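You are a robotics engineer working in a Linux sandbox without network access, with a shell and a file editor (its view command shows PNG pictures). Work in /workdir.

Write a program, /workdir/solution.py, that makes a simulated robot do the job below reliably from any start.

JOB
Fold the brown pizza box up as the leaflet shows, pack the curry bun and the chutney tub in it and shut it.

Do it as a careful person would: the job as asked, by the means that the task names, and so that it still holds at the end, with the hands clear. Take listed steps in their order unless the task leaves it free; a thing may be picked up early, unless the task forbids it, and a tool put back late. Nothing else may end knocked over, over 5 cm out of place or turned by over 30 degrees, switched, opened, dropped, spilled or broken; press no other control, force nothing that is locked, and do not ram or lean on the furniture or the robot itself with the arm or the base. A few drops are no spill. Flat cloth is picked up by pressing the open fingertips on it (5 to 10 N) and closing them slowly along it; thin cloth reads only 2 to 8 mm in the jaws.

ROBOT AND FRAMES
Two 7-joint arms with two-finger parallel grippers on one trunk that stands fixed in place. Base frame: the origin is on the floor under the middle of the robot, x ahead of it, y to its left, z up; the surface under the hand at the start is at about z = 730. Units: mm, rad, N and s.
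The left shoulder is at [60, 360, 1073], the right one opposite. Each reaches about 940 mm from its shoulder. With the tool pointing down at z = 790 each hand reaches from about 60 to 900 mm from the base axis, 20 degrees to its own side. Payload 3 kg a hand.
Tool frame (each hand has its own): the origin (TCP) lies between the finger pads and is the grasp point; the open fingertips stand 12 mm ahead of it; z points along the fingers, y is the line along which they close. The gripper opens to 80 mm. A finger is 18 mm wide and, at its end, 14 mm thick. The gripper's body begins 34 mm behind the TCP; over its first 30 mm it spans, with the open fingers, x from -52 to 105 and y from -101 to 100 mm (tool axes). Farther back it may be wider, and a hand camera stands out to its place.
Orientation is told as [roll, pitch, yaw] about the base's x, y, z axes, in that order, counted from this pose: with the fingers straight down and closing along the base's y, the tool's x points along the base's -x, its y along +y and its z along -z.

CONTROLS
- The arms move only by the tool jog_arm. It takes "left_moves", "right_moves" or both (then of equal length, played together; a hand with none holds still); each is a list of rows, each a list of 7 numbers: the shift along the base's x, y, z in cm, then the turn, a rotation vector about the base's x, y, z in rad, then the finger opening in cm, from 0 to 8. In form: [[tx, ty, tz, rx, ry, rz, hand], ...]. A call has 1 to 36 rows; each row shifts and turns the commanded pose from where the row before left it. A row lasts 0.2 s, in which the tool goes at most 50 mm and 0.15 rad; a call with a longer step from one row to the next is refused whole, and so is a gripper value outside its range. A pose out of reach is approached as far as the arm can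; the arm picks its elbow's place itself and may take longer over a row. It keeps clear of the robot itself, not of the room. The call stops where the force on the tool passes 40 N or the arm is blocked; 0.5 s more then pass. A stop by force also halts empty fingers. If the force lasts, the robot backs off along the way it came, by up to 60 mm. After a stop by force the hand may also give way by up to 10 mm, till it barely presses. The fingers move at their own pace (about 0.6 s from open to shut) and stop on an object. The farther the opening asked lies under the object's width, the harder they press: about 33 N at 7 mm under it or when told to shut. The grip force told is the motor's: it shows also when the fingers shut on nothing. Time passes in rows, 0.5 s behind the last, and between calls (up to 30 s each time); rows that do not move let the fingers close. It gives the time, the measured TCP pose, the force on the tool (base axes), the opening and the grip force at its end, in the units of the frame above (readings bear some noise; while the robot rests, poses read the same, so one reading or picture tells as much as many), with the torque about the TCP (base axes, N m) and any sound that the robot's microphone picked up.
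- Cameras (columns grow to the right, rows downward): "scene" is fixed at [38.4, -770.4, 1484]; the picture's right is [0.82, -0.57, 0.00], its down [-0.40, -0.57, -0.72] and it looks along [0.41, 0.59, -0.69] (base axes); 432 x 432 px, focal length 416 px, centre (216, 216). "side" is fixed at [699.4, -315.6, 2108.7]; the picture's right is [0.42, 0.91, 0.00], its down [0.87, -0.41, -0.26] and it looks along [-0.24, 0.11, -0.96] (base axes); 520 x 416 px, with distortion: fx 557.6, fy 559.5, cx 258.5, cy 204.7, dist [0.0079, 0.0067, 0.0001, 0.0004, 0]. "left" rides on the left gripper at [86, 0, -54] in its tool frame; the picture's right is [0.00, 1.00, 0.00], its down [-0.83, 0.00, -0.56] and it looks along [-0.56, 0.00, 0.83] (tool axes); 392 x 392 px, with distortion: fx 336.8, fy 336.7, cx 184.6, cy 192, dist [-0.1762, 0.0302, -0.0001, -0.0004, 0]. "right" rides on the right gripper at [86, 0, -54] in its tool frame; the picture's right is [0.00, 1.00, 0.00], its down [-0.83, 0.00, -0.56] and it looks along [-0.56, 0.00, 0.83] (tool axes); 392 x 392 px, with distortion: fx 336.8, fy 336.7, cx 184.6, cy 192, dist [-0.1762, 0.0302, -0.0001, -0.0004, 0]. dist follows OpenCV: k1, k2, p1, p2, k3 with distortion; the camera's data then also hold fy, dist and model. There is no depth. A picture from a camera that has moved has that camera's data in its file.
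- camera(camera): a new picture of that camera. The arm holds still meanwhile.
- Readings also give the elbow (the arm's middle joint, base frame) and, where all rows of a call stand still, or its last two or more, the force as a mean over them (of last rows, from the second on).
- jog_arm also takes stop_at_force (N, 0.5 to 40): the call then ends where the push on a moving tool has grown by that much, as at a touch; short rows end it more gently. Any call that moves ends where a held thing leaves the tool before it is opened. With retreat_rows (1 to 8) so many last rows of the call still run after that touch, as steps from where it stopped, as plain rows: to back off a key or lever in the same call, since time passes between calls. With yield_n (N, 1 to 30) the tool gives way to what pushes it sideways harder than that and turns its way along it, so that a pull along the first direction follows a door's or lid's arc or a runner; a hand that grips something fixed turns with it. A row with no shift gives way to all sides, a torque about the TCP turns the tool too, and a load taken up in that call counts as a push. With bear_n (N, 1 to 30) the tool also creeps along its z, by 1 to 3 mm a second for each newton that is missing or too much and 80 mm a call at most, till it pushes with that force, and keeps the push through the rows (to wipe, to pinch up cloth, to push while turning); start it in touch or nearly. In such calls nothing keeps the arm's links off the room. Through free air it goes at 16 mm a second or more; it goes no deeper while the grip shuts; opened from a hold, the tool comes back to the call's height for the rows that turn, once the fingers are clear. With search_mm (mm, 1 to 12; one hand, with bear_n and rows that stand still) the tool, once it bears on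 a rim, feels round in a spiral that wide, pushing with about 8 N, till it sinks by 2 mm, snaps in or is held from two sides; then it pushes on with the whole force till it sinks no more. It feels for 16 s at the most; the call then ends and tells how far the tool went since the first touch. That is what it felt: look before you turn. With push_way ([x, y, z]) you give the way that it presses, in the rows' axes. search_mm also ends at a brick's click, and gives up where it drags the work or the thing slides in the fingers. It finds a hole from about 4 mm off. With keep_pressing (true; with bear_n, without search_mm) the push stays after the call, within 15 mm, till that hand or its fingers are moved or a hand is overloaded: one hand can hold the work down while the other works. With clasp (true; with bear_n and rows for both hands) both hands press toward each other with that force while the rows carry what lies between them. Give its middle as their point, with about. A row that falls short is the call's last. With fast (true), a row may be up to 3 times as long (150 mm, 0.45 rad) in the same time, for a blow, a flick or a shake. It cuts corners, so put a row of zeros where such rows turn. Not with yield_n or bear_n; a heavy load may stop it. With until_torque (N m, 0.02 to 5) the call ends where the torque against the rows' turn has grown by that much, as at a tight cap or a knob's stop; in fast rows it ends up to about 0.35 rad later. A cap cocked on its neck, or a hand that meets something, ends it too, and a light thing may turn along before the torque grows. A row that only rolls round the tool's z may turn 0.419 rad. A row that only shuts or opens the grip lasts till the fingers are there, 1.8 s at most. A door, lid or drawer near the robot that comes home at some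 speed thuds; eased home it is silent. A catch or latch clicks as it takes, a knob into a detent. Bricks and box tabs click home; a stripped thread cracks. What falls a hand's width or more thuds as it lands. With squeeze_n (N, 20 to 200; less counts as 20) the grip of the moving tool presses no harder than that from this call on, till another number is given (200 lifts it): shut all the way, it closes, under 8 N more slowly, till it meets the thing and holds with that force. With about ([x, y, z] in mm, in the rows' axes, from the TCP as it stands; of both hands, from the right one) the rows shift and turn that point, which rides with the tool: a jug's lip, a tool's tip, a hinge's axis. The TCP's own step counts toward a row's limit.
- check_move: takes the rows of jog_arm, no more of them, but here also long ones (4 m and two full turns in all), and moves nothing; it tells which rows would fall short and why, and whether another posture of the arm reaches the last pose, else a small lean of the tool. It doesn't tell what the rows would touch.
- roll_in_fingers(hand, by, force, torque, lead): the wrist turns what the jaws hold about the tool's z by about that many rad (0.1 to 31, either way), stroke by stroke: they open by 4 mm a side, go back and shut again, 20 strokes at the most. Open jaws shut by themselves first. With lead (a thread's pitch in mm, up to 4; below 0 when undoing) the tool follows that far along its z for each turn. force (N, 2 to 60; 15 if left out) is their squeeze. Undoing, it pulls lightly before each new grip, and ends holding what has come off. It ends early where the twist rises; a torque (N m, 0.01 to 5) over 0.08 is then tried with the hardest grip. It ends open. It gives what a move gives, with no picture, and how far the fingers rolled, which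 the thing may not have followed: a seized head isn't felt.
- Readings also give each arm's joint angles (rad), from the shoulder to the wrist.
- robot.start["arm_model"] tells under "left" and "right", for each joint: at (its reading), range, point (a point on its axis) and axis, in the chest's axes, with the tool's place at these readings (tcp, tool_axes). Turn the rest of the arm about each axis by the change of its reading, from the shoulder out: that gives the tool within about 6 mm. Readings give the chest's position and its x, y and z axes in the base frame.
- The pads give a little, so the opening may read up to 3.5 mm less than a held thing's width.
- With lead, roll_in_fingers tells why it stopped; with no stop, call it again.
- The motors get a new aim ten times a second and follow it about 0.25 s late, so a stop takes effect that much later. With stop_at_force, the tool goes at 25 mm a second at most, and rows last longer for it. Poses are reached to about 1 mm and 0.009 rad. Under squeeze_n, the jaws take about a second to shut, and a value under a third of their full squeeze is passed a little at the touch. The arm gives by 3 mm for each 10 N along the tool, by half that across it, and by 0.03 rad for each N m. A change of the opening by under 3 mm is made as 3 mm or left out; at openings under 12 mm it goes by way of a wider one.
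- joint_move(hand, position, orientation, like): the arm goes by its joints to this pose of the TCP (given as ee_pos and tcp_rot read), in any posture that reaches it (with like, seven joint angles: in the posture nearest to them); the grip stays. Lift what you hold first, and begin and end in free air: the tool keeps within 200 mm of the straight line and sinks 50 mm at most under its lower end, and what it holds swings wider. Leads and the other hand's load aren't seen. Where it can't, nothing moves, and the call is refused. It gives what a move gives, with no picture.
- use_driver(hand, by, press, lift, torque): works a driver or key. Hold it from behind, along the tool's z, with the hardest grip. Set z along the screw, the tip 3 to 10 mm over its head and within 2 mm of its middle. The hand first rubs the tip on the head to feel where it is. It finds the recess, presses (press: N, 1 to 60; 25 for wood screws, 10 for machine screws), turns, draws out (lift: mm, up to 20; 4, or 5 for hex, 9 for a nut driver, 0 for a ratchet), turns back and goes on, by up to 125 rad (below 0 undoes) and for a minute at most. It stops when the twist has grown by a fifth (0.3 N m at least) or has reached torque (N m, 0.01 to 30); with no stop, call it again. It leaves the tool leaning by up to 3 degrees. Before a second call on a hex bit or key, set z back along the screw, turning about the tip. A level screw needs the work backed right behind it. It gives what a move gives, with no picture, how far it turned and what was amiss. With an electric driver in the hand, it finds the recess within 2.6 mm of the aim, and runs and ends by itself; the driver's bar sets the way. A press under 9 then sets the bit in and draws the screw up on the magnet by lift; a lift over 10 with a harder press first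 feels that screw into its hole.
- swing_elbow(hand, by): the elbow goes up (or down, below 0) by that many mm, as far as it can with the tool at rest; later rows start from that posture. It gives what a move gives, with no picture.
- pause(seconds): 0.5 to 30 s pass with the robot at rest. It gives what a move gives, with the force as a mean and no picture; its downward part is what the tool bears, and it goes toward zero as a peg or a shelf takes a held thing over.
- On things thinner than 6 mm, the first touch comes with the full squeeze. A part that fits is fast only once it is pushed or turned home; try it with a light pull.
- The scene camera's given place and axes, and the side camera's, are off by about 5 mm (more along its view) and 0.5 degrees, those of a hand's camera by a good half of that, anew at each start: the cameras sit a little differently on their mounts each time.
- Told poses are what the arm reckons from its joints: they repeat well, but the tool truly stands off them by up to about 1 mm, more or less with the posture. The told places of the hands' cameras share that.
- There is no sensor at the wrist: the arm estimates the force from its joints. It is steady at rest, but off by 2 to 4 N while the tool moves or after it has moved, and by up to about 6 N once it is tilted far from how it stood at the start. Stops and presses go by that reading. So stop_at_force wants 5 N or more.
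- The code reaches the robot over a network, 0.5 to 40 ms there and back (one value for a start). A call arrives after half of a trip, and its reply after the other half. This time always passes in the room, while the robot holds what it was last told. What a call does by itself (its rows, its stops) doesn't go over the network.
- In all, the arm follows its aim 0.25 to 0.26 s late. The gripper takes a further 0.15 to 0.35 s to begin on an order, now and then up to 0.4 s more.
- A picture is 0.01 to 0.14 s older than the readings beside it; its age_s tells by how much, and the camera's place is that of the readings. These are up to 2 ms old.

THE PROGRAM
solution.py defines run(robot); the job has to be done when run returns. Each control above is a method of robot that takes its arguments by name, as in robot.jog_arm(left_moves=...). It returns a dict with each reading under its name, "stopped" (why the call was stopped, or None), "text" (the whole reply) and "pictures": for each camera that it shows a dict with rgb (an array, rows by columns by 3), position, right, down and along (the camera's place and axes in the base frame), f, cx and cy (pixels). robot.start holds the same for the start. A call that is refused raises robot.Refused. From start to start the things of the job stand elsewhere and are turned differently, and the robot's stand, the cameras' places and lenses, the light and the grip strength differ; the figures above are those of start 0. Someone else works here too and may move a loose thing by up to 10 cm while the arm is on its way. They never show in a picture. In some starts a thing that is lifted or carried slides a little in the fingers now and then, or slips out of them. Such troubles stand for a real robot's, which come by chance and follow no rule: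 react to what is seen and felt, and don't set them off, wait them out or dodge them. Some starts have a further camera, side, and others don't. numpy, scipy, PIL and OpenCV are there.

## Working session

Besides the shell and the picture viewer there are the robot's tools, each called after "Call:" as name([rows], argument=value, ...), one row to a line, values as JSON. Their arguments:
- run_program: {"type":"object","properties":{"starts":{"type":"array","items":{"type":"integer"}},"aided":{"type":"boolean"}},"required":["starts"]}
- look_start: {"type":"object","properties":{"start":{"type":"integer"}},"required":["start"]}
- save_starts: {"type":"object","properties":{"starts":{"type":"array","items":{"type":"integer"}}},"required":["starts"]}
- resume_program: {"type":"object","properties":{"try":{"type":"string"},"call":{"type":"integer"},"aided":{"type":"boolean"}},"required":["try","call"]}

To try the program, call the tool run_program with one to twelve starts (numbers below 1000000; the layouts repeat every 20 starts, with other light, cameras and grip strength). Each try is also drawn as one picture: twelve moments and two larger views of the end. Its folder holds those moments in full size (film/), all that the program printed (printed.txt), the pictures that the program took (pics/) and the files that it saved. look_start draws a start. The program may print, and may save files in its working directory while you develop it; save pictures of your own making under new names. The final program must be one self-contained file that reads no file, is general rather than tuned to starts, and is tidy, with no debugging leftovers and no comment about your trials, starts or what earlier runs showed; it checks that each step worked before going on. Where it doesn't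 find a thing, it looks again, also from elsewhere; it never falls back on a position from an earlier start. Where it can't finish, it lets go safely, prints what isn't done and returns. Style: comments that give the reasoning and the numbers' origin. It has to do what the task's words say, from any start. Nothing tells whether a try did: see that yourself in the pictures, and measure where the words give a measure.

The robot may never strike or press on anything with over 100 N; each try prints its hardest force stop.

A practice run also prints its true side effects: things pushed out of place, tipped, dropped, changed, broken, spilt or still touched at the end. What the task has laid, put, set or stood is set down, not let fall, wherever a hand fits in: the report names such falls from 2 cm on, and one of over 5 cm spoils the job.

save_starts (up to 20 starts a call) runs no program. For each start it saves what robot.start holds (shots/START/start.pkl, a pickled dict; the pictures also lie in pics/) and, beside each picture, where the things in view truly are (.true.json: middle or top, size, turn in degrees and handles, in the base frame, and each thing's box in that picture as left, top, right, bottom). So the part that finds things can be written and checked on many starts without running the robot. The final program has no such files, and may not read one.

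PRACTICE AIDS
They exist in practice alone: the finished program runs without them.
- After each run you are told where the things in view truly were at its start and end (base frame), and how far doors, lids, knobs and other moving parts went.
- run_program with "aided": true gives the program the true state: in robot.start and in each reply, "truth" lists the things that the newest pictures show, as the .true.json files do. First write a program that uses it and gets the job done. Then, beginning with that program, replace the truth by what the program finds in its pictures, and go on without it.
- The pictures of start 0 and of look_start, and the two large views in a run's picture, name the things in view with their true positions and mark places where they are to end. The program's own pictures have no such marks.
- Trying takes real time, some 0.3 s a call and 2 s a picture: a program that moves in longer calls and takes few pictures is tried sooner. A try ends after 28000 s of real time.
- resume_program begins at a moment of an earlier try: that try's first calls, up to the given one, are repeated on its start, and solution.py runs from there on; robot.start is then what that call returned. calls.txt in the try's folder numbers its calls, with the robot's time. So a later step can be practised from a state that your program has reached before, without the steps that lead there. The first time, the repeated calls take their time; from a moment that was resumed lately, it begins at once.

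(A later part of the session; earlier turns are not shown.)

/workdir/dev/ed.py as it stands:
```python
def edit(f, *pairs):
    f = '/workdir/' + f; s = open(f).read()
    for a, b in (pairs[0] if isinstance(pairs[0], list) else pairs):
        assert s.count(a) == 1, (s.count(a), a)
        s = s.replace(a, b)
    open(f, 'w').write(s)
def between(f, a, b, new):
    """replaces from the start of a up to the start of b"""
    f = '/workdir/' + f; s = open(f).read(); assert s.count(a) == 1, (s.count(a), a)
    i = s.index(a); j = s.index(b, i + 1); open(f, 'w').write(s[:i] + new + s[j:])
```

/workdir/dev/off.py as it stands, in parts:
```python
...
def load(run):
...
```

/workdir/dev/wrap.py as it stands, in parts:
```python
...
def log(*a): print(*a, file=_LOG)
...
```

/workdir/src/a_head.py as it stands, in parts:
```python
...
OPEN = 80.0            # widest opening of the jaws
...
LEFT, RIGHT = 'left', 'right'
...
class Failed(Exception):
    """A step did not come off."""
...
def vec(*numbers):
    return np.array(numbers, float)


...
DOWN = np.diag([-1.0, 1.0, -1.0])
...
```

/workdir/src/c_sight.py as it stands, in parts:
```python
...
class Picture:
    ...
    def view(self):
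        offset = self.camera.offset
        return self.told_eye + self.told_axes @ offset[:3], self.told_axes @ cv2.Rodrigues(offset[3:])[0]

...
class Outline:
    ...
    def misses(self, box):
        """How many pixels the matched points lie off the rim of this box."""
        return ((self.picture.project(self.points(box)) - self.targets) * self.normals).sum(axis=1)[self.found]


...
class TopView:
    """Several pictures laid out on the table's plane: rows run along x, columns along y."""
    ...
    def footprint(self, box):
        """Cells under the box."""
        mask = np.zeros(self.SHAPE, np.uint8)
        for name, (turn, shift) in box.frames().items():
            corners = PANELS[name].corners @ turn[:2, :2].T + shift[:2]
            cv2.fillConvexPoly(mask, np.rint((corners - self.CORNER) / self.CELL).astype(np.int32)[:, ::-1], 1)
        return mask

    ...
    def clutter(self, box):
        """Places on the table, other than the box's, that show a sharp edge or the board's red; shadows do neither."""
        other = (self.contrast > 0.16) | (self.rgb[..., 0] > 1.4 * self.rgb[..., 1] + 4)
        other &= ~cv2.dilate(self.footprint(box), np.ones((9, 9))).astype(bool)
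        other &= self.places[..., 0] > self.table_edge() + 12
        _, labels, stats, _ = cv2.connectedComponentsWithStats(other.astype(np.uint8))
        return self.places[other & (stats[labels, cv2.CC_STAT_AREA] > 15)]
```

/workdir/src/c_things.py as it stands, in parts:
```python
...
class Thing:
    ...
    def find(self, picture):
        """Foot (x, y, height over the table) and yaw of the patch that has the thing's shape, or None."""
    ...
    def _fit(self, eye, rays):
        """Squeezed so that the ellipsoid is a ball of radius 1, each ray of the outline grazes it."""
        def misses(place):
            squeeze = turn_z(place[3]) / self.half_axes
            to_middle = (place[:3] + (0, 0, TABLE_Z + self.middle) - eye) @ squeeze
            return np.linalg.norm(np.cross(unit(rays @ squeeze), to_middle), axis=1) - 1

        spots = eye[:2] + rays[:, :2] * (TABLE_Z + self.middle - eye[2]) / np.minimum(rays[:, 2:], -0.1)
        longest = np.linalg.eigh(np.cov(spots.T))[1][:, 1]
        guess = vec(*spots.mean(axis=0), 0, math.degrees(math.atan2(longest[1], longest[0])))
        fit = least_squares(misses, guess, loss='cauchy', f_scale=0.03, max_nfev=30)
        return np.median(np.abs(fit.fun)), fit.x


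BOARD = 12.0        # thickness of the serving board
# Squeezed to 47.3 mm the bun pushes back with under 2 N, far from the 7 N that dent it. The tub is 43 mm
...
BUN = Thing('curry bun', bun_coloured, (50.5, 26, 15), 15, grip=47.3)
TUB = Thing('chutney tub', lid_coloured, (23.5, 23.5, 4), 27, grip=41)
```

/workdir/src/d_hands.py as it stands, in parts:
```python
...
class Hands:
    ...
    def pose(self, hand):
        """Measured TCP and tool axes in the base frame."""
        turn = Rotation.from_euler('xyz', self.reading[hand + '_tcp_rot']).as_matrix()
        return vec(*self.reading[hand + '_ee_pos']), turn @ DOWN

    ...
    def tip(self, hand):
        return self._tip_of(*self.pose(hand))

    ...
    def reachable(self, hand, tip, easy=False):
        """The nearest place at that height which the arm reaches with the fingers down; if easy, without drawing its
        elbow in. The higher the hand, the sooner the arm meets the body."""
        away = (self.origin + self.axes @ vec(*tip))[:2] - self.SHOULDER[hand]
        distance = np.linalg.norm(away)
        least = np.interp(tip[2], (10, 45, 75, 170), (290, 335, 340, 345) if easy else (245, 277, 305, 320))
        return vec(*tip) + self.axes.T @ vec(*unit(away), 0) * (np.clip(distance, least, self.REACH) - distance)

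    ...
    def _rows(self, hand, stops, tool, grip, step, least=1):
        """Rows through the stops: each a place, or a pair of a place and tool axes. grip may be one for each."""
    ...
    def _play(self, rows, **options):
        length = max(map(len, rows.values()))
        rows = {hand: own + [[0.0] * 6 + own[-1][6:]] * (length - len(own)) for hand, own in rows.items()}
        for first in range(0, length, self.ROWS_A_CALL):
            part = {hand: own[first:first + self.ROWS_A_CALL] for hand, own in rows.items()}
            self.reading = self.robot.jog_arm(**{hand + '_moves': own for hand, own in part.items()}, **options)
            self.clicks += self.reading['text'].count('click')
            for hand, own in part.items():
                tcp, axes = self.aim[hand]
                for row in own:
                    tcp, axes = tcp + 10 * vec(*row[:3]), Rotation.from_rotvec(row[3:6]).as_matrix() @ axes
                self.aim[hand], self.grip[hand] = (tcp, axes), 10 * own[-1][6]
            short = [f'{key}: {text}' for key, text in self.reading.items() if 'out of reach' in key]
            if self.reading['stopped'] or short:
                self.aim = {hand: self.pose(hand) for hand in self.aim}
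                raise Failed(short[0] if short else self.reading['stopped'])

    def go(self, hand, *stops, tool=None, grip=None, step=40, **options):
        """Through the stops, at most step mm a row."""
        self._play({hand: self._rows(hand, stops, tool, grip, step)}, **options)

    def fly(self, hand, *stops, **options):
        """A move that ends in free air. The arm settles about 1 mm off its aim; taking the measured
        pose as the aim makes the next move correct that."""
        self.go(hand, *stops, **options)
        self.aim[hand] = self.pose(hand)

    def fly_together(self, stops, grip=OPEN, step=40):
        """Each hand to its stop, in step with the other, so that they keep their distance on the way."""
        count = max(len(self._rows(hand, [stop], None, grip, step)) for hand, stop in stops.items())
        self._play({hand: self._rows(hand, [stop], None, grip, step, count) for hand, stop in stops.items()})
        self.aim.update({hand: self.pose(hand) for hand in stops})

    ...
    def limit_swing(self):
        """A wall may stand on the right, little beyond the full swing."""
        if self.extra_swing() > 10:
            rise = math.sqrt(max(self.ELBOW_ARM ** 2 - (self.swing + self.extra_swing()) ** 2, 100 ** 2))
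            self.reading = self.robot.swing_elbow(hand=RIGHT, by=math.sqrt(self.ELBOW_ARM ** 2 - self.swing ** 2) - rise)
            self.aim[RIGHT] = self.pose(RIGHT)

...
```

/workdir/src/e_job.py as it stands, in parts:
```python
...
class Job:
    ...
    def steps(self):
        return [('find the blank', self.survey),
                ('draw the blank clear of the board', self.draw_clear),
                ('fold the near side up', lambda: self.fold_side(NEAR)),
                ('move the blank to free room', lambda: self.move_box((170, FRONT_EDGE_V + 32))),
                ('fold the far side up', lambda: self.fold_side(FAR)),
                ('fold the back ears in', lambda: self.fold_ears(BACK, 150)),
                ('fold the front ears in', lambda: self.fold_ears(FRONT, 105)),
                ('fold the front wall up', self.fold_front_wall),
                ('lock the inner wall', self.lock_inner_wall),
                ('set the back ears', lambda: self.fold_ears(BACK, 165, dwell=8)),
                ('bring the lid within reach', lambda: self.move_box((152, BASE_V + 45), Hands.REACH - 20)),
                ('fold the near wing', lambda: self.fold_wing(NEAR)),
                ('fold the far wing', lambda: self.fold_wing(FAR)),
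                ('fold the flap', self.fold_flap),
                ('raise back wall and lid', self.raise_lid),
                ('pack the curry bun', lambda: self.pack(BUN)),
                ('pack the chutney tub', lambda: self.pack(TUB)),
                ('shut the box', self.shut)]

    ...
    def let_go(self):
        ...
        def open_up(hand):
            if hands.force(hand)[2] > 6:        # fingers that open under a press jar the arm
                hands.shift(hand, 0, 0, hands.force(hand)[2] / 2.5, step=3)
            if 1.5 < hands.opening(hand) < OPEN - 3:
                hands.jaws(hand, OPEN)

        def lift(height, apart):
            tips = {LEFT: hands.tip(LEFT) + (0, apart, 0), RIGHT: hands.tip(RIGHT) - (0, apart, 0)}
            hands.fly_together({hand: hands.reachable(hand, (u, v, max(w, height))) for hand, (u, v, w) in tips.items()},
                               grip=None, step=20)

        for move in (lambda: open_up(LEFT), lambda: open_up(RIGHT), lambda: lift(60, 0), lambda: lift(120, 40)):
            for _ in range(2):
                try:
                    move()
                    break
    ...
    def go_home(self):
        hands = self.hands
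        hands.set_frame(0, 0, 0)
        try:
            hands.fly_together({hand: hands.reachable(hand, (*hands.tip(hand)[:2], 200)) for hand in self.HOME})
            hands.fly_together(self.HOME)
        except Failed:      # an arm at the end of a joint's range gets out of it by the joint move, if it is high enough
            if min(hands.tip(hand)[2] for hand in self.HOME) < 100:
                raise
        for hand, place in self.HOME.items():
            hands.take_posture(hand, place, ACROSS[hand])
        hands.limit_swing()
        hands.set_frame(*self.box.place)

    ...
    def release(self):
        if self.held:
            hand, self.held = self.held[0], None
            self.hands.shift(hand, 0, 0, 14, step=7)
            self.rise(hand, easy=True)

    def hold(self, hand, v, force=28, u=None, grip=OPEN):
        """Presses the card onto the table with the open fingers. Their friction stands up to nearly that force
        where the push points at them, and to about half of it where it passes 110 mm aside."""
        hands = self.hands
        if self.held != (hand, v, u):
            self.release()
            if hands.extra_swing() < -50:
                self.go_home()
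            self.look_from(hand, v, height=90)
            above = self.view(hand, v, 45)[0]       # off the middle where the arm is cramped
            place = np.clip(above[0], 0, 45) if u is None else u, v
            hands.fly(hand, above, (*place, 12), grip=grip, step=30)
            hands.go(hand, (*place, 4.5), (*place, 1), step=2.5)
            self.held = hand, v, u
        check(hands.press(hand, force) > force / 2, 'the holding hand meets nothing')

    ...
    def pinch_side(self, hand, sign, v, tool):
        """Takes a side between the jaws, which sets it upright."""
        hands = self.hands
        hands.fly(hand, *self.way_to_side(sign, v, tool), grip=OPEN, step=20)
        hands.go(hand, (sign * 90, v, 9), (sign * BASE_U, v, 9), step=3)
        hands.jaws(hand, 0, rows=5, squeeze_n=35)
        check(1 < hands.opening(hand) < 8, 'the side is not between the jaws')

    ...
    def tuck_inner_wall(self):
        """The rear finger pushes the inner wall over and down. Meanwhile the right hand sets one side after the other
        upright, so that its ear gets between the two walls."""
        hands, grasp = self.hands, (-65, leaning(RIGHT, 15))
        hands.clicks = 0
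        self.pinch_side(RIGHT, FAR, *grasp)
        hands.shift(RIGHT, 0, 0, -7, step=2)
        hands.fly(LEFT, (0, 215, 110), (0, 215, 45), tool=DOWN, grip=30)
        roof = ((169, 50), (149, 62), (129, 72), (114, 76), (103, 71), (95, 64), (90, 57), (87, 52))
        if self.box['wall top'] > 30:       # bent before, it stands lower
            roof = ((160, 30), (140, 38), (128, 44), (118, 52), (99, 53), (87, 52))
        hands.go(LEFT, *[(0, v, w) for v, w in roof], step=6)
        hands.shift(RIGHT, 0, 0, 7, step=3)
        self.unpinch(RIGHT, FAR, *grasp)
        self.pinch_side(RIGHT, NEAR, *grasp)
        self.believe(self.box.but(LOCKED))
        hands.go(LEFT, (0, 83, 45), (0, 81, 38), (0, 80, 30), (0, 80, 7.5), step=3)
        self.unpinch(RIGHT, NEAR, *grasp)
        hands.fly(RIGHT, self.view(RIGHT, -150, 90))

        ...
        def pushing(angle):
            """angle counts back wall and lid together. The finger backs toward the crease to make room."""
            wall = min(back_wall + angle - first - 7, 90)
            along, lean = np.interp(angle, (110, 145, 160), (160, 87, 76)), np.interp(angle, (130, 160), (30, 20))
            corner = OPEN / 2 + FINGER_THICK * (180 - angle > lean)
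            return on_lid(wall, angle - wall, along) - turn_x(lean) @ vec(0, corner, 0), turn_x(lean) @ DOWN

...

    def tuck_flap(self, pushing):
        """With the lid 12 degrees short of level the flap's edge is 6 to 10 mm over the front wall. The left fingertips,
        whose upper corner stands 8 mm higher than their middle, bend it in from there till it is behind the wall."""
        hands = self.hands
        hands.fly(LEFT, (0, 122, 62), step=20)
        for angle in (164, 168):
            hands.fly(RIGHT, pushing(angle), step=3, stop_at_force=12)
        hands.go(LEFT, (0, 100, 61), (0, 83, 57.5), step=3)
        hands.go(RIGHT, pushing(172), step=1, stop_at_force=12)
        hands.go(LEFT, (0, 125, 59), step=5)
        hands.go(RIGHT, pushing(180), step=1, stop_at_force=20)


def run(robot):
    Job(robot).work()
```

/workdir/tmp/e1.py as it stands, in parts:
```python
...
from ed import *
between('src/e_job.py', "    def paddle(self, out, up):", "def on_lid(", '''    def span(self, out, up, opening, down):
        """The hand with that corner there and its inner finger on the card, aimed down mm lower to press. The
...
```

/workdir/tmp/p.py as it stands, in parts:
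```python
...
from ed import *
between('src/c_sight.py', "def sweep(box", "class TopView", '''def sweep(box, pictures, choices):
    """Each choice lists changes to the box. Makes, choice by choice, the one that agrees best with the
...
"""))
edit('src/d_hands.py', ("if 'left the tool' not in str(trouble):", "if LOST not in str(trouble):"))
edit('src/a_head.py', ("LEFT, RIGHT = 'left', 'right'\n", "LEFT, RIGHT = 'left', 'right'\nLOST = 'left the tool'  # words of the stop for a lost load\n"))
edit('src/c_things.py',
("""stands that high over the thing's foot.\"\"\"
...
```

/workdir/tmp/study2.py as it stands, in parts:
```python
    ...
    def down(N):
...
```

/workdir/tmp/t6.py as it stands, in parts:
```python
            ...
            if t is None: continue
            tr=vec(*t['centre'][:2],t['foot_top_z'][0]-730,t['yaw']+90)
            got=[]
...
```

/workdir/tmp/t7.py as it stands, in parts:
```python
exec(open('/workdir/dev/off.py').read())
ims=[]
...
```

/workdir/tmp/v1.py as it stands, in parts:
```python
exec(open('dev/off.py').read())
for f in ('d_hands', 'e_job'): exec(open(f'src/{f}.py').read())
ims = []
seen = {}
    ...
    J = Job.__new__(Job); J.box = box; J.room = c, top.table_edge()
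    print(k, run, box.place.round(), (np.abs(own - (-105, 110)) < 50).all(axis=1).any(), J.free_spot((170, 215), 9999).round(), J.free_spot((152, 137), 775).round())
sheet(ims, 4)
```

```bash
cd /workdir; ./lg 094_start47 '^\[(6[0-9]|70)\]' 200; ./lg 094_start55 '^\[(3[3-9]|4[0-2]|20[0-5])\]' 200;  ./lg 094_start78 '^\[(16[0-9]|17[0-5])\]' 260
```

```text
[60] hold R(-0.7 -53.5 12.5) F(1 -1 -0)
[61] hold R(0.6 -52.2 2.9) F(0 -3 4)
[62] press R(0.6 -52.2 2.6) F(-3 -5 25)
[63] press R(0.6 -52.2 2.6) F(-3 -6 28)
[64] descend L(96.8 52.7 10.0) F(1 -1 0) R(0.7 -52.2 2.6) F(-3 -6 27)
[65] drag_up L(95.2 52.7 2.3) F(-1 3 5) R(0.7 -52.1 2.6) F(-3 -6 28)
[66] drag_up L(88.3 53.2 2.6) F(10 0 2) R(0.6 -52.0 2.6) F(-3 -6 28)
[67] drag_up L(86.6 54.6 2.6) F(14 1 4) g80.1/0.9N R(-0.1 -51.8 2.6) F(-5 -6 28) box<441 -74 731 1/0>
[68] drag_up L(85.2 55.6 2.6) F(17 3 2) R(-0.9 -51.8 2.5) F(-6 -6 28)
[69] drag_up L(82.2 56.6 13.1) F(0 0 0) box<439 -74 731 2/0> STOP stopped in row 5 (right hand): the force on the tool passed its limit at 40 N (the readings are from after the
[70] lift L(82.6 56.4 59.5) F(1 0 -1) R(-1.3 -51.5 59.0) F(0 -0 -1)
[33] rise L(-99.2 52.8 75.7) F(2 1 -1) R(2.9 -52.7 2.9) F(6 -3 24)
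[34] look_from L(-0.3 130.2 168.9) F(2 1 -2) R(2.9 -52.6 2.9) F(5 -3 24)
[36] press R(-1.9 -51.4 2.8) F(6 -3 29)
[37] descend L(-96.6 53.2 10.7) F(1 0 -2) R(-1.9 -51.4 2.8) F(6 -3 30)
[38] drag_up L(-96.1 52.7 2.2) F(-0 3 2) R(-1.9 -51.4 2.8) F(6 -3 29)
[39] drag_up L(-89.9 51.9 1.7) F(-14 2 4) R(-2.0 -51.4 2.8) F(7 -3 29)
[40] drag_up L(-89.4 52.0 2.0) F(-17 3 4) R(-1.7 -51.4 2.8) F(7 -3 28)
[41] drag_up L(-89.0 52.0 1.9) F(-18 5 6) R(-1.5 -51.6 2.8) F(8 -3 28)
[42] drag_up L(-87.7 52.5 2.2) F(1 -0 -1) Rs=3 box<428 -202 731 3/0> STOP stopped in row 2 (right hand): the force on the tool passed its limit at 40 N (the readings are from after the
[200] unpinch R(-70.2 -65.3 52.3) F(1 1 -3)
[201] tuck_inner_wall R(5.4 -149.4 89.7) F(-0 0 -2)
[202] seat_tabs L(0.2 85.8 6.6) F(2 -0 -4) g9.0/32.0N wt=71 iw=109 box<388 -155 732 1/0>
[203] seat_tabs L(0.5 86.1 6.5) F(1 -0 -4) g9.2/19.4N
[204] press L(0.7 85.6 5.6) F(-4 7 18) g9.2/20.5N wt=76 iw=104
[205] press L(1.2 84.6 3.2) F(2 0 -2) g9.2/20.0N wt=81 iw=100 STOP stopped in row 2 (left hand): the force on the tool passed its limit at 40 N (the readings are from after the  | heard: click, click
[160] tuck_inner_wall L(0.0 90.2 55.6) F(-3 14 11) R(87.0 -65.4 9.2) F(-3 -5 17) g2.7/42.2N Rs=72 Lfe=116 Rfe=115 fw=92 wt=34 iw=44
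[161] tuck_inner_wall L(0.1 88.7 55.1) F(-2 11 9) R(87.7 -66.9 9.3) F(-0 -4 2) g2.7/41.9N Lfe=112 box<388 5 731 2/0>
[162] unpinch L(0.8 86.4 54.9) F(0 5 8) R(86.9 -65.3 8.7) F(-0 -0 -0) Lfe=97 wt=37 box<389 2 731 1/0>
[163] unpinch L(0.8 86.4 54.7) F(0 5 8) R(70.5 -65.4 51.8) F(-2 -0 1) Lfe=92
[164] pinch_side R(-89.6 -65.2 13.8) F(-1 -1 2)
[165] pinch_side R(-86.8 -64.9 8.6) F(-2 -1 1) Rs=74
[166] pinch_side R(-86.9 -65.0 8.9) F(-1 -1 1) g2.7/41.8N Ls=82 Rs=90 Rfe=90 fw=89 wt=42
[167] tuck_inner_wall L(0.1 78.5 8.6) F(-0 -0 2) Ls=89 Lfe=90 wt=90 iw=66
[168] unpinch R(-86.8 -64.7 9.1) F(-2 -1 1) wt=84 box<388 6 732 1/0>
[169] unpinch R(-82.3 -65.5 35.3) F(-0 -1 -1) SHORT row 3 (row 3: the arm would meet the other arm; short by 3.0 mm and 0.0 rad)
[170] open_up L(0.3 79.5 8.7) F(1 2 2) Ls=82 Rs=82 Lfe=86 Rfe=86 fw=73 wt=57 iw=43 box<388 10 731 1/0>
[171] lift L(0.1 79.9 59.5) F(-0 1 -0) R(-82.8 -65.2 59.7) F(-1 -2 0) Ls=68 Rs=71 Lfe=70 Rfe=72 fw=50 wt=47 iw=35 box<388 7 731 1/0>
[172] lift L(0.2 119.7 120.3) F(-0 1 -1) R(-82.9 -104.5 120.1) F(-0 -2 0)
[173] go_home L(387.0 125.1 199.5) F(0 0 -1) R(307.3 -100.8 200.2) F(-1 -2 0)
[174] go_home L(439.6 82.9 200.1) F(-0 2 0) R(416.2 -270.6 200.4) F(-2 -0 -0) ELBOW -644 STOP stopped in row 7 (right hand): the arm was blocked; the commanded pose is now the measured one | the right forearm leant on something, up to 30 N
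[175] take_posture L(470.0 60.4 200.2) F(-0 2 -1)
```

```bash
cd /workdir; grep -H -E "ELBOW -6[12345]|leant" runs/09[24]*/log.txt | sed -E 's/ [LR]\([-0-9. ]+\) F\([-0-9 ]+\)//g; s/runs.//; s/.log.txt//' | cut -c1-150; cat runs/094_start78/printed.txt | tail -12
```

```text
092_start21:[52] move_box ELBOW -635
092_start22:[17] survey ELBOW -613
092_start23:[40] go_home ELBOW -612 board<436 206 736 141/0>
092_start27:[269] bend ELBOW -618 fl=135
092_start29:[258] move_box ELBOW -615
092_start34:[210] fold_ears ELBOW -631
092_start37:[17] survey ELBOW -620
092_start40:[17] survey ELBOW -612
092_start40:[278] fold_ears ELBOW -629 Lbe=160
092_start58:[54] move_box ELBOW -625
092_start58:[217] go_home ELBOW -653 STOP stopped in row 7 (right hand): the arm was blocked; the commanded pose is now the measured one | the right f
092_start58:[218] take_posture | the right forearm leant on something, up to 23 N
092_start58:[219] take_posture | the right forearm leant on something, up to 10 N
092_start58:[220] take_posture STOP stopped (right hand): the arm was blocked; the commanded pose is now the measured one | the right forearm leant on
092_start58:[222] lift STOP stopped in row 3 (right hand): the arm was blocked; the commanded pose is now the measured one | the right forearm leant o
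092_start58:[223] lift STOP stopped in row 2 (right hand): the arm was blocked; the commanded pose is now the measured one | the right forearm leant o
094_start44:[100] fold_ears ELBOW -615 Ls=67 Lbe=151
094_start45:[199] fold_ears ELBOW -627
094_start47:[297] bend g14.3/1.0N ELBOW -621 fl=138 box<442 -82 732 3/0>
094_start50:[96] fold_ears ELBOW -634 Lbe=150
094_start53:[74] move_box ELBOW -630
094_start55:[17] survey ELBOW -610
094_start59:[181] look_from ELBOW -610
094_start59:[216] hold ELBOW -627
094_start78:[52] move_box ELBOW -610
094_start78:[57] move_box g2.7/41.6N ELBOW -626 box<390 6 732 0/0> bun<461 286 757 124/0> tub<552 347 756 124/0>
094_start78:[174] go_home ELBOW -644 STOP stopped in row 7 (right hand): the arm was blocked; the commanded pose is now the measured one | the right f
Could not lock the inner wall: right hand out of reach, approached as far as the arm can: row 3 (row 3: the arm would meet the other arm; short by 3.0 mm and 0.0 rad)
Could not pack the curry bun: it does not lie still
The box is folded, packed and shut.
```

```bash
cd /workdir; cp -r src tmp/src_bak7; cat > tmp/e2.py <<'E'
import sys; sys.path.insert(0,'/workdir/dev')
from ed import *
edit('src/c_sight.py', [('''        """Places on the table, other than the box's, that show a sharp edge or the board's red; shadows do neither."""
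        other = (self.contrast > 0.16) | (self.rgb[..., 0] > 1.4 * self.rgb[..., 1] + 4)
        other &= ~cv2.dilate(self.footprint(box), np.ones((9, 9))).astype(bool)
''','''        """Places on the table that show a sharp edge other than the box's, or the board's red; shadows do neither.
        The board's rim may overhang the blank."""
        other = (self.contrast > 0.16) & ~cv2.dilate(self.footprint(box), np.ones((9, 9))).astype(bool)
        other |= self.rgb[..., 0] > 1.4 * self.rgb[..., 1] + 4
''')])
edit('src/c_things.py', [('''        guess = vec(*spots.mean(axis=0), 0, math.degrees(math.atan2(longest[1], longest[0])))
        fit = least_squares(misses, guess, loss='cauchy', f_scale=0.03, max_nfev=30)
        return np.median(np.abs(fit.fun)), fit.x
''','''        guess = vec(*spots.mean(axis=0), 0, math.degrees(math.atan2(longest[1], longest[0])))
        # Started from zero, the search takes small first steps and does not leap to the eye, where all rays graze.
        fit = least_squares(lambda by: misses(guess + by), np.zeros(4), x_scale=4, loss='cauchy', f_scale=0.03,
                            max_nfev=40)
        return np.median(np.abs(fit.fun)), guess + fit.x
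''')])
edit('src/d_hands.py', [('''            if self.reading['stopped'] or short:
                self.aim = {hand: self.pose(hand) for hand in self.aim}
                raise Failed(short[0] if short else self.reading['stopped'])
''','''            if self.reading['stopped'] or short and max(map(self._off_aim, part)) > 6:
                self.aim = {hand: self.pose(hand) for hand in self.aim}
                raise Failed(self.reading['stopped'] or short[0])

    def _off_aim(self, hand):
        """How many mm the hand stands off its aim, at the TCP or 100 mm from it."""
        (tcp, axes), (aimed_tcp, aimed_axes) = self.pose(hand), self.aim[hand]
        return max(np.linalg.norm(tcp - aimed_tcp), 100 * np.abs(axes - aimed_axes).max())
'''),
('''    def fly_together(self, stops, grip=OPEN, step=40):''','''    def fly_together(self, stops, grip=OPEN, step=40, **options):'''),
('''        self._play({hand: self._rows(hand, [stop], None, grip, step, count) for hand, stop in stops.items()})''',
 '''        self._play({hand: self._rows(hand, [stop], None, grip, step, count) for hand, stop in stops.items()}, **options)''')])
edit('src/e_job.py', [('FRONT_EDGE_V + 32','FRONT_EDGE_V + 37'),
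('''            hands.fly_together({hand: hands.reachable(hand, (*hands.tip(hand)[:2], 200)) for hand in self.HOME})
            hands.fly_together(self.HOME)
''','''            above = {hand: hands.reachable(hand, (*hands.tip(hand)[:2], 200)) for hand in self.HOME}
            for part in (0, 0.5, 1):
                hands.fly_together({hand: tip + part * (self.HOME[hand] - tip) for hand, tip in above.items()})
                hands.limit_swing()
'''),
('''            self.release()
            hands.fly(RIGHT, self.view(RIGHT, self.REST_V[RIGHT]))
            self.pinch_side(LEFT''','''            self.release()
            hands.limit_swing()
            hands.fly(RIGHT, self.view(RIGHT, self.REST_V[RIGHT]))
            self.pinch_side(LEFT'''),
('''        def lift(height, apart):
            tips = {LEFT: hands.tip(LEFT) + (0, apart, 0), RIGHT: hands.tip(RIGHT) - (0, apart, 0)}
            hands.fly_together({hand: hands.reachable(hand, (u, v, max(w, height))) for hand, (u, v, w) in tips.items()},
                               grip=None, step=20)

        for move in (lambda: open_up(LEFT), lambda: open_up(RIGHT), lambda: lift(60, 0), lambda: lift(120, 40)):
''','''        def lift(height, apart):
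            stops = {}
            for hand, sign in ((LEFT, 1), (RIGHT, -1)):
                u, v, w = hands.tip(hand)
                stops[hand] = hands.reachable(hand, (u, v + sign * np.clip(200 - sign * v, 0, apart), max(w, height)))
            hands.fly_together(stops, grip=None, step=20)

        for move in (lambda: open_up(LEFT), lambda: open_up(RIGHT), lambda: lift(60, 0), lambda: lift(120, 100)):
'''),
('''        hands.fly(LEFT, (0, 215, 110), (0, 215, 45), tool=DOWN, grip=30)''','''        hands.fly(LEFT, (0, 205, 110), (0, 205, 47), tool=DOWN, grip=30)'''),
])
between('src/e_job.py','    def tuck_flap(self, pushing):','def run(robot)','''    def tuck_flap(self, pushing):
        """With the lid 14 degrees short of level, the flap's edge swings 5 mm or more over the front wall. The left
        fingertips, whose upper corner stands 8 mm higher than their middle, follow its arc till it is behind the wall,
        and keep it there while the lid comes down. A flap that lands on the wall stops the right hand."""
        hands = self.hands
        hands.fly(LEFT, (0, 122, 68), step=20)
        hands.fly(RIGHT, pushing(166), step=3, stop_at_force=12)
        hands.go(LEFT, (0, 110, 67), (0, 97, 60), (0, 82.5, 59.5), step=3)
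        hands.fly_together({LEFT: (0, 82.5, 56.5), RIGHT: pushing(172)}, grip=None, step=1, stop_at_force=15)
        hands.go(LEFT, (0, 125, 59), step=5)
        hands.go(RIGHT, pushing(180), step=1, stop_at_force=20)


''')
E
python3 tmp/e2.py; sed -i "s/(170, 215)/(170, 220)/g" dev/devjob.py tmp/v1.py; python3 tmp/v1.py
cat > tmp/v5.py <<'E'
exec(open('dev/off.py').read())
bad=0;E={BUN:[],TUB:[]}
for run in sorted(glob.glob('runs/09[24]*')):
    run=run[5:]
    try: S,c=load(run); st=pickle.load(open(f'runs/{run}/state_find_the_blank.pkl','rb')); n0=pickle.load(open(f'runs/{run}/state_raise_back_wall_and_lid.pkl','rb'))['n']
    except FileNotFoundError: continue
    for h in c: c[h].offset=st['cams'][h]['offset']
    L=open(f'runs/{run}/log.txt').read().split('\n'); ns={}; th=None
    for a,b in zip(L,L[1:]):
        if a.startswith('=='): th=BUN if 'bun' in a else TUB if 'tub' in a else None
        if th and ('hover' in a or 'pack L' in a) and 'cam left' in b: ns[int(b[1:b.index(']')])]=th
    for d in S:
        if d['n'] in ns:
            th=ns[d['n']]; r=th.find(d['P']); t=d['T'][th.name]
            if r is None: print(run,d['n'],th.name,'None')
            else: E[th].append([*(r[:2]-t['centre'][:2]), r[2]-(t['foot_top_z'][0]-730), (r[3]-t['yaw'])%180-90 if th is BUN else 0])
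for th in E: e=np.array(E[th]); print(th.name,len(e),e.mean(0),e.std(0),np.abs(e).max(0))
E
python3 tmp/v5.py
```

```text
0 092_start40 [ 388. -233.    3.] False [ 437. -203.] [ 392. -123.]
1 092_start21 [466. -12. -33.] False [442. -37.] [442. -12.]
2 092_start22 [ 470. -207.   10.] False [ 440. -127.] [440. -77.]
3 094_start43 [377. -84.  -9.] False [ 385. -129.] [405. -74.]
4 094_start44 [ 439. -191.   -3.] False [ 433. -206.] [433. -96.]
5 094_start45 [ 443. -152.  -18.] True [ 435. -217.] [ 380. -132.]
6 089_start26 [ 567. -229.  -39.] False [ 485. -194.] [485. -74.]
7 094_start47 [ 522. -158.   -1.] False [442. -73.] [442. -73.]
8 092_start28 [ 420. -156.   -8.] False [ 439. -186.] [ 424. -101.]
9 092_start29 [ 463. -158.   -3.] False [ 437. -153.] [442. -73.]
10 094_start50 [ 352. -224.    4.] False [ 400. -239.] [ 380. -134.]
11 094_start51 [ 434. -169.   12.] False [ 395. -119.] [415. -74.]
12 094_start32 [ 424. -134.   -3.] False [ 440. -164.] [440. -84.]
13 094_start53 [512. -43. -38.] True [441. -78.] [441. -43.]
14 092_start34 [ 468. -187.   15.] False [ 440. -242.] [ 385. -127.]
15 094_start55 [ 417. -199.    6.] False [ 385. -154.] [415. -74.]
16 094_start36 [ 414. -137.  -10.] False [ 442. -187.] [ 422. -102.]
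17 092_start37 [ 454. -225.   11.] False [ 441. -210.] [ 431. -100.]
18 094_start78 [424.  32.   2.] False [390. -18.] [410.  37.]
19 094_start59 [ 424. -153.   29.] False [ 440. -198.] [ 410. -113.]
curry bun 49 [ 1.81  0.   -1.04  0.13] [1.58 2.1  2.43 0.53] [4.06 4.51 6.4  1.5 ]
chutney tub 36 [-0.32  0.72  1.99  0.  ] [1.51 1.81 0.61 0.  ] [3.27 3.55 3.42 0.  ]
```

View /workdir/tmp/a.png

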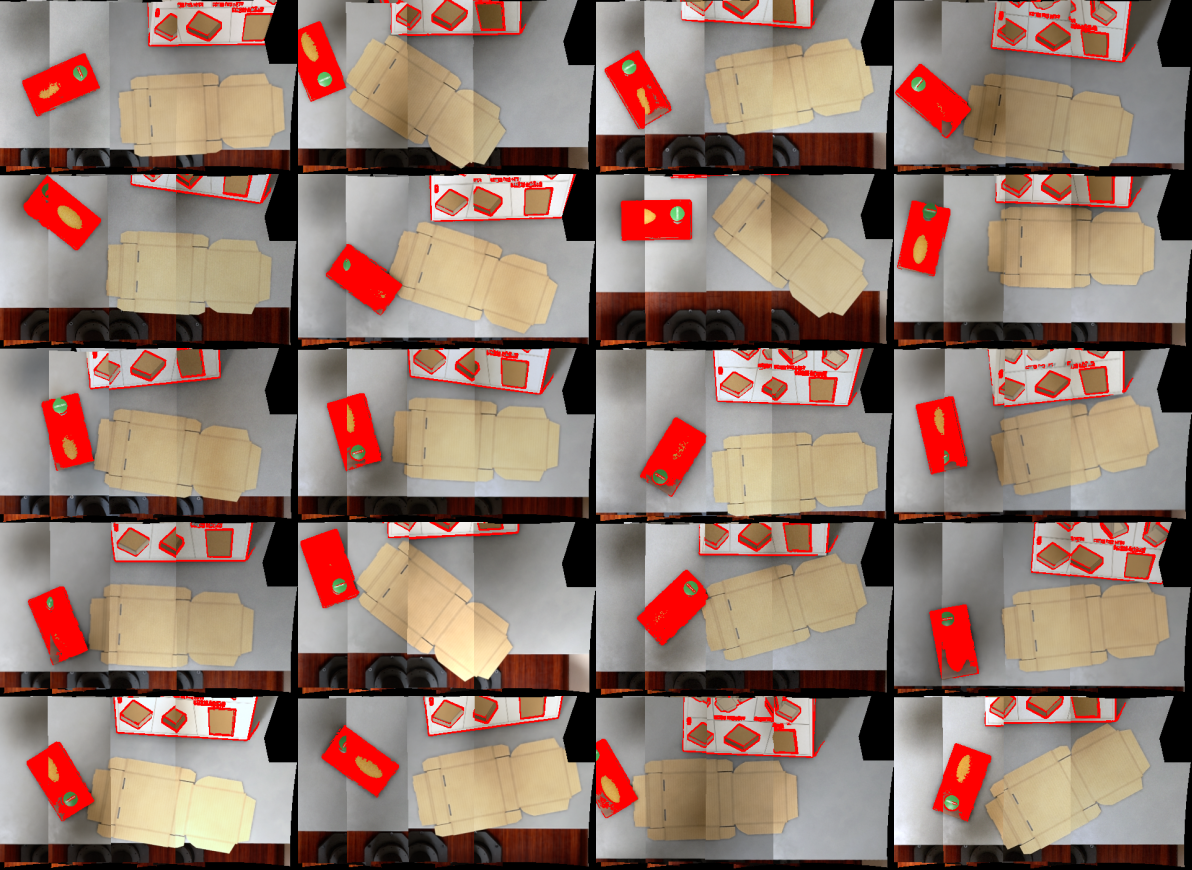

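```bash
cd /workdir; cat > tmp/v5.py <<'E'
exec(open('dev/off.py').read())
out=[]
for run in sorted(glob.glob('runs/0[89]*')):
    if not os.path.exists(run+'/state_find_the_blank.pkl'): continue
    S,c=load(run[5:]); P=[d['P'] for d in S[:4]]; top=TopView(P)
    if 'box' not in S[0]: continue
    m=cv2.erode(top.footprint(S[0]['box']),np.ones((25,25))).astype(bool)&top.seen
    r=(top.rgb[...,0][m]-4)/top.rgb[...,1][m]; out.append(np.sort(r)[-15])
print(np.sort(out))
E
python3 tmp/v5.py; ./mk
```

```text
[1.12 1.13 1.15 1.16 1.16 1.16 1.16 1.17 1.17 1.17 1.18 1.18 1.18 1.18 1.18 1.18 1.19 1.19 1.2  1.2  1.2  1.2  1.2  1.21 1.22 1.22 1.22 1.22 1.23 1.24 1.24 1.26 1.26 1.28 1.28 1.29 1.29 1.33]
```

Call:
run_program(starts=[56,63,64,67,75,98,41,42,46,48,54,60], aided=true)

```text
start 56: the program ran to its end; ended at 732 s after 369 calls; force stops 0; side effects: none; picture: runs/095_start56/film.png
truly, at the start (base frame, mm): brown pizza box middle [411.0, -132.0, 732.0], turned 171.0 degrees; curry bun middle [513.0, 169.0, 757.0], turned -58.0 degrees; brown pizza box inside top [411.0, -134.0, 733.0], turned 171.0 degrees; chutney tub middle [420.0, 110.0, 757.0], turned -58.0 degrees; pizza box leaflet middle [719.0, -248.0, 863.0], turned -93.0 degrees; brown pizza box left back ear middle [499.0, -261.0, 732.0], turned to 0.0 degrees (shut 90.0, open 0.0); brown pizza box left lid wing middle [471.0, -369.0, 731.0], turned to 0.0 degrees (shut 90.0, open 0.0); brown pizza box left side middle [518.0, -150.0, 732.0], turned to -0.0 degrees (shut 90.0, open 0.0); serving board middle [479.0, 147.0, 736.0], turned -58.0 degrees; brown pizza box back wall middle [392.0, -244.0, 731.0], turned to 0.0 degrees (shut 90.0, open 0.0); brown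 pizza box lid middle [375.0, -350.0, 731.0], turned to 0.0 degrees (shut 90.0, open 0.0); brown pizza box lid flap middle [358.0, -452.0, 731.0], turned to 0.0 degrees (shut 90.0, open 0.0); brown pizza box left front ear middle [537.0, -36.0, 732.0], turned to -0.0 degrees (shut 90.0, open 0.0); brown pizza box inner wall middle [438.0, 28.0, 731.0], turned to -0.0 degrees (shut 90.0, open 0.0); lunch jar leaflet middle [977.0, 20.0, 863.0], turned -90.0 degrees; brown pizza box right lid wing middle [277.0, -337.0, 731.0], turned to 0.0 degrees (shut 90.0, open 0.0)
truly, at the end (base frame, mm): brown pizza box middle [424.0, -97.0, 731.0], turned -179.0 degrees; curry bun middle [400.0, -105.0, 748.0], turned -179.0 degrees; brown pizza box inside top [424.0, -99.0, 733.0], turned -179.0 degrees; chutney tub middle [466.0, -103.0, 747.0], turned -54.0 degrees; brown pizza box wall top middle [423.0, -8.0, 775.0], turned to 81.7 degrees (shut 90.0, open 0.0); brown pizza box front wall middle [423.0, -5.0, 753.0], turned to 89.4 degrees (shut 90.0, open 0.0); brown pizza box inner wall middle [423.0, -12.0, 754.0], turned to 97.3 degrees (shut 90.0, open 0.0); brown pizza box lid flap middle [423.0, -16.0, 756.0], turned to 87.3 degrees (shut 90.0, open 0.0); brown pizza box back wall middle [425.0, -189.0, 753.0], turned to 87.9 degrees (shut 90.0, open 0.0); brown pizza box left front ear middle [483.0, -8.0, 753.0], turned to 89.5 degrees (shut 90.0, open 0.0); brown pizza box right front ear middle [364.0, -9.0, 753.0], turned to 89.5 degrees (shut 90.0, open 0.0); brown pizza box right back ear middle [363.0, -186.0, 753.0], turned to 90.2 degrees (shut 90.0, open 0.0); brown pizza box left back ear middle [488.0, -184.0, 753.0], turned to 90.4 degrees (shut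 90.0, open 0.0); brown pizza box lid middle [424.0, -103.0, 774.0], turned to 92.5 degrees (shut 90.0, open 0.0); serving board middle [485.0, 146.0, 736.0], turned -55.0 degrees; brown pizza box right lid wing middle [344.0, -102.0, 757.0], turned to 96.5 degrees (shut 90.0, open 0.0)
truly, parts that move: brown pizza box left back ear turns from 90 (shut) to 0 (open) degrees: 0 at the start, 0 to 162.3 on the way, 90.4 at the end; brown pizza box left lid wing turns from 90 (shut) to 0 (open) degrees: 0 at the start, 0 to 160.7 on the way, 90.1 at the end; brown pizza box left side turns from 90 (shut) to 0 (open) degrees: -0 at the start, -0 to 119.3 on the way, 89.1 at the end; brown pizza box back wall turns from 90 (shut) to 0 (open) degrees: 0 at the start, -0.4 to 90.8 on the way, 87.9 at the end; brown pizza box lid turns from 90 (shut) to 0 (open) degrees: 0 at the start, -1 to 92.5 on the way, 92.5 at the end; brown pizza box lid flap turns from 90 (shut) to 0 (open) degrees: 0 at the start, 0 to 140.9 on the way, 87.3 at the end; brown pizza box left front ear turns from 90 (shut) to 0 (open) degrees: -0 at the start, -0 to 113.2 on the way, 89.5 at the end; brown pizza box inner wall turns from 90 (shut) to 0 (open) degrees: -0 at the start, -0.1 to 108.4 on the way, 97.3 at the end
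The box is folded, packed and shut.

start 63: the program ran to its end; ended at 302 s after 180 calls; force stops 0; side effects: none; picture: runs/095_start63/film.png
truly, at the start (base frame, mm): brown pizza box middle [376.0, -83.0, 731.0], turned 171.0 degrees; curry bun middle [407.0, 176.0, 757.0], turned 140.0 degrees; brown pizza box inside top [376.0, -85.0, 733.0], turned 171.0 degrees; chutney tub middle [478.0, 259.0, 757.0], turned 140.0 degrees; pizza box leaflet middle [675.0, -199.0, 863.0], turned -96.0 degrees; brown pizza box left side middle [483.0, -100.0, 731.0], turned to -0.0 degrees (shut 90.0, open 0.0); brown pizza box left back ear middle [465.0, -211.0, 731.0], turned to 0.0 degrees (shut 90.0, open 0.0); brown pizza box left front ear middle [501.0, 14.0, 732.0], turned to -0.0 degrees (shut 90.0, open 0.0); serving board middle [433.0, 206.0, 736.0], turned 140.0 degrees; brown pizza box left lid wing middle [438.0, -320.0, 731.0], turned to 0.0 degrees (shut 90.0, open 0.0); hand mill leaflet middle [927.0, -370.0, 863.0], turned -90.0 degrees; teal t-shirt middle [472.0, 590.0, 752.0], its own corners (two of the hem, then the upper outer ends) [[421.0, 567.0, 733.0], [476.0, 596.0, 732.0], [504.0, 528.0, 731.0], [428.0, 705.0, 731.0]], the middle of its top edge [517.0, 625.0, 732.0], 22% lying open; brown pizza box back wall middle [358.0, -195.0, 731.0], turned to 0.0 degrees (shut 90.0, open 0.0); lunch jar leaflet middle [927.0, 70.0, 863.0], turned -90.0 degrees; brown pizza box front wall middle [394.0, 29.0, 732.0], turned to -0.0 degrees (shut 90.0, open 0.0); brown pizza box wall top middle [398.0, 53.0, 731.0], turned to -0.0 degrees (shut 90.0, open 0.0)
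truly, at the end (base frame, mm): brown pizza box middle [382.0, -139.0, 732.0], turned -179.0 degrees; curry bun middle [412.0, 174.0, 757.0], turned 142.0 degrees; brown pizza box inside top [382.0, -141.0, 733.0], turned -179.0 degrees; chutney tub middle [480.0, 260.0, 756.0], turned 142.0 degrees; brown pizza box lid middle [386.0, -360.0, 731.0], turned to 0.1 degrees (shut 90.0, open 0.0); brown pizza box inner wall middle [379.0, 23.0, 732.0], turned to -0.0 degrees (shut 90.0, open 0.0); brown pizza box wall top middle [380.0, -1.0, 732.0], turned to 0.2 degrees (shut 90.0, open 0.0); brown pizza box front wall middle [380.0, -26.0, 731.0], turned to 0.0 degrees (shut 90.0, open 0.0); brown pizza box back wall middle [384.0, -252.0, 732.0], turned to -0.1 degrees (shut 90.0, open 0.0); brown pizza box right lid wing middle [287.0, -365.0, 732.0], turned to 0.1 degrees (shut 90.0, open 0.0); brown pizza box right back ear middle [290.0, -253.0, 752.0], turned to 0.3 degrees (shut 90.0, open 0.0); brown pizza box right front ear middle [286.0, -25.0, 752.0], turned to 0.0 degrees (shut 90.0, open 0.0); brown pizza box left front ear middle [477.0, -22.0, 750.0], turned to 0.1 degrees (shut 90.0, open 0.0); brown pizza box left back ear middle [460.0, -229.0, 762.0], turned to 82.6 degrees (shut 90.0, open 0.0); brown pizza box left lid wing middle [484.0, -362.0, 732.0], turned to 0.1 degrees (shut 90.0, open 0.0); brown pizza box lid flap middle [388.0, -464.0, 732.0], turned to 0.0 degrees (shut 90.0, open 0.0)
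truly, parts that move: brown pizza box left side turns from 90 (shut) to 0 (open) degrees: -0 at the start, -0 to 116.3 on the way, 60.1 at the end; brown pizza box left back ear turns from 90 (shut) to 0 (open) degrees: 0 at the start, 0 to 148.6 on the way, 82.6 at the end; brown pizza box left front ear turns from 90 (shut) to 0 (open) degrees: -0 at the start, -0 to 0.2 on the way, 0.1 at the end; brown pizza box left lid wing turns from 90 (shut) to 0 (open) degrees: 0 at the start, 0 to 0.1 on the way, 0.1 at the end; brown pizza box back wall turns from 90 (shut) to 0 (open) degrees: 0 at the start, -0.2 to 0.3 on the way, -0.1 at the end; brown pizza box front wall turns from 90 (shut) to 0 (open) degrees: -0 at the start, -0 to 0.2 on the way, 0 at the end; brown pizza box wall top turns from 90 (shut) to 0 (open) degrees: -0 at the start, -0 to 0.2 on the way, 0.2 at the end; brown pizza box right side turns from 90 (shut) to 0 (open) degrees: -0 at the start, -0 to 119 on the way, 70.2 at the end
Could not fold the back ears in: right hand out of reach, approached as far as the arm can: row 7 (row 7: the arm would meet the robot's body; short by 19.0 mm and 0.052 rad)
Could not fold the back ears in: right hand out of reach, approached as far as the arm can: row 8 (row 8: the arm would meet the robot's body; short by 9.0 mm and 0.017 rad)
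Could not fold the back ears in: right hand out of reach, approached as far as the arm can: row 8 (row 8: the arm would meet the robot's body; short by 18.0 mm and 0.052 rad)
Could not fold the back ears in: right hand out of reach, approached as far as the arm can: row 8 (row 8: the arm would meet the robot's body; short by 16.0 mm and 0.052 rad)
Not done: fold the back ears in; fold the front ears in; fold the front wall up; lock the inner wall; set the back ears; bring the lid within reach; fold the near wing; fold the far wing; fold the flap; raise back wall and lid; pack the curry bun; pack the chutney tub; shut the box

start 64: the program ran to its end; ended at 553 s after 308 calls; force stops 0; side effects: none; picture: runs/095_start64/film.png
truly, at the start (base frame, mm): brown pizza box middle [441.0, -192.0, 731.0], turned 177.0 degrees; curry bun middle [603.0, 105.0, 757.0], turned 141.0 degrees; brown pizza box inside top [441.0, -194.0, 733.0], turned 177.0 degrees; chutney tub middle [672.0, 191.0, 756.0], turned 141.0 degrees; brown pizza box left back ear middle [543.0, -310.0, 731.0], turned to 0.0 degrees (shut 90.0, open 0.0); brown pizza box left lid wing middle [528.0, -421.0, 731.0], turned to 0.0 degrees (shut 90.0, open 0.0); pizza box leaflet middle [787.0, -308.0, 863.0], turned -98.0 degrees; brown pizza box left side middle [549.0, -198.0, 731.0], turned to 0.0 degrees (shut 90.0, open 0.0); brown pizza box back wall middle [435.0, -305.0, 731.0], turned to -0.0 degrees (shut 90.0, open 0.0); brown pizza box lid middle [430.0, -413.0, 731.0], turned to 0.0 degrees (shut 90.0, open 0.0); serving board middle [628.0, 136.0, 736.0], turned 141.0 degrees; brown pizza box right back ear middle [327.0, -299.0, 731.0], turned to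 0.0 degrees (shut 90.0, open 0.0); brown pizza box left front ear middle [554.0, -82.0, 731.0], turned to -0.0 degrees (shut 90.0, open 0.0); brown pizza box lid flap middle [424.0, -517.0, 731.0], turned to 0.0 degrees (shut 90.0, open 0.0); brown pizza box right lid wing middle [331.0, -411.0, 731.0], turned to 0.0 degrees (shut 90.0, open 0.0); brown pizza box right side middle [333.0, -187.0, 731.0], turned to -0.0 degrees (shut 90.0, open 0.0)
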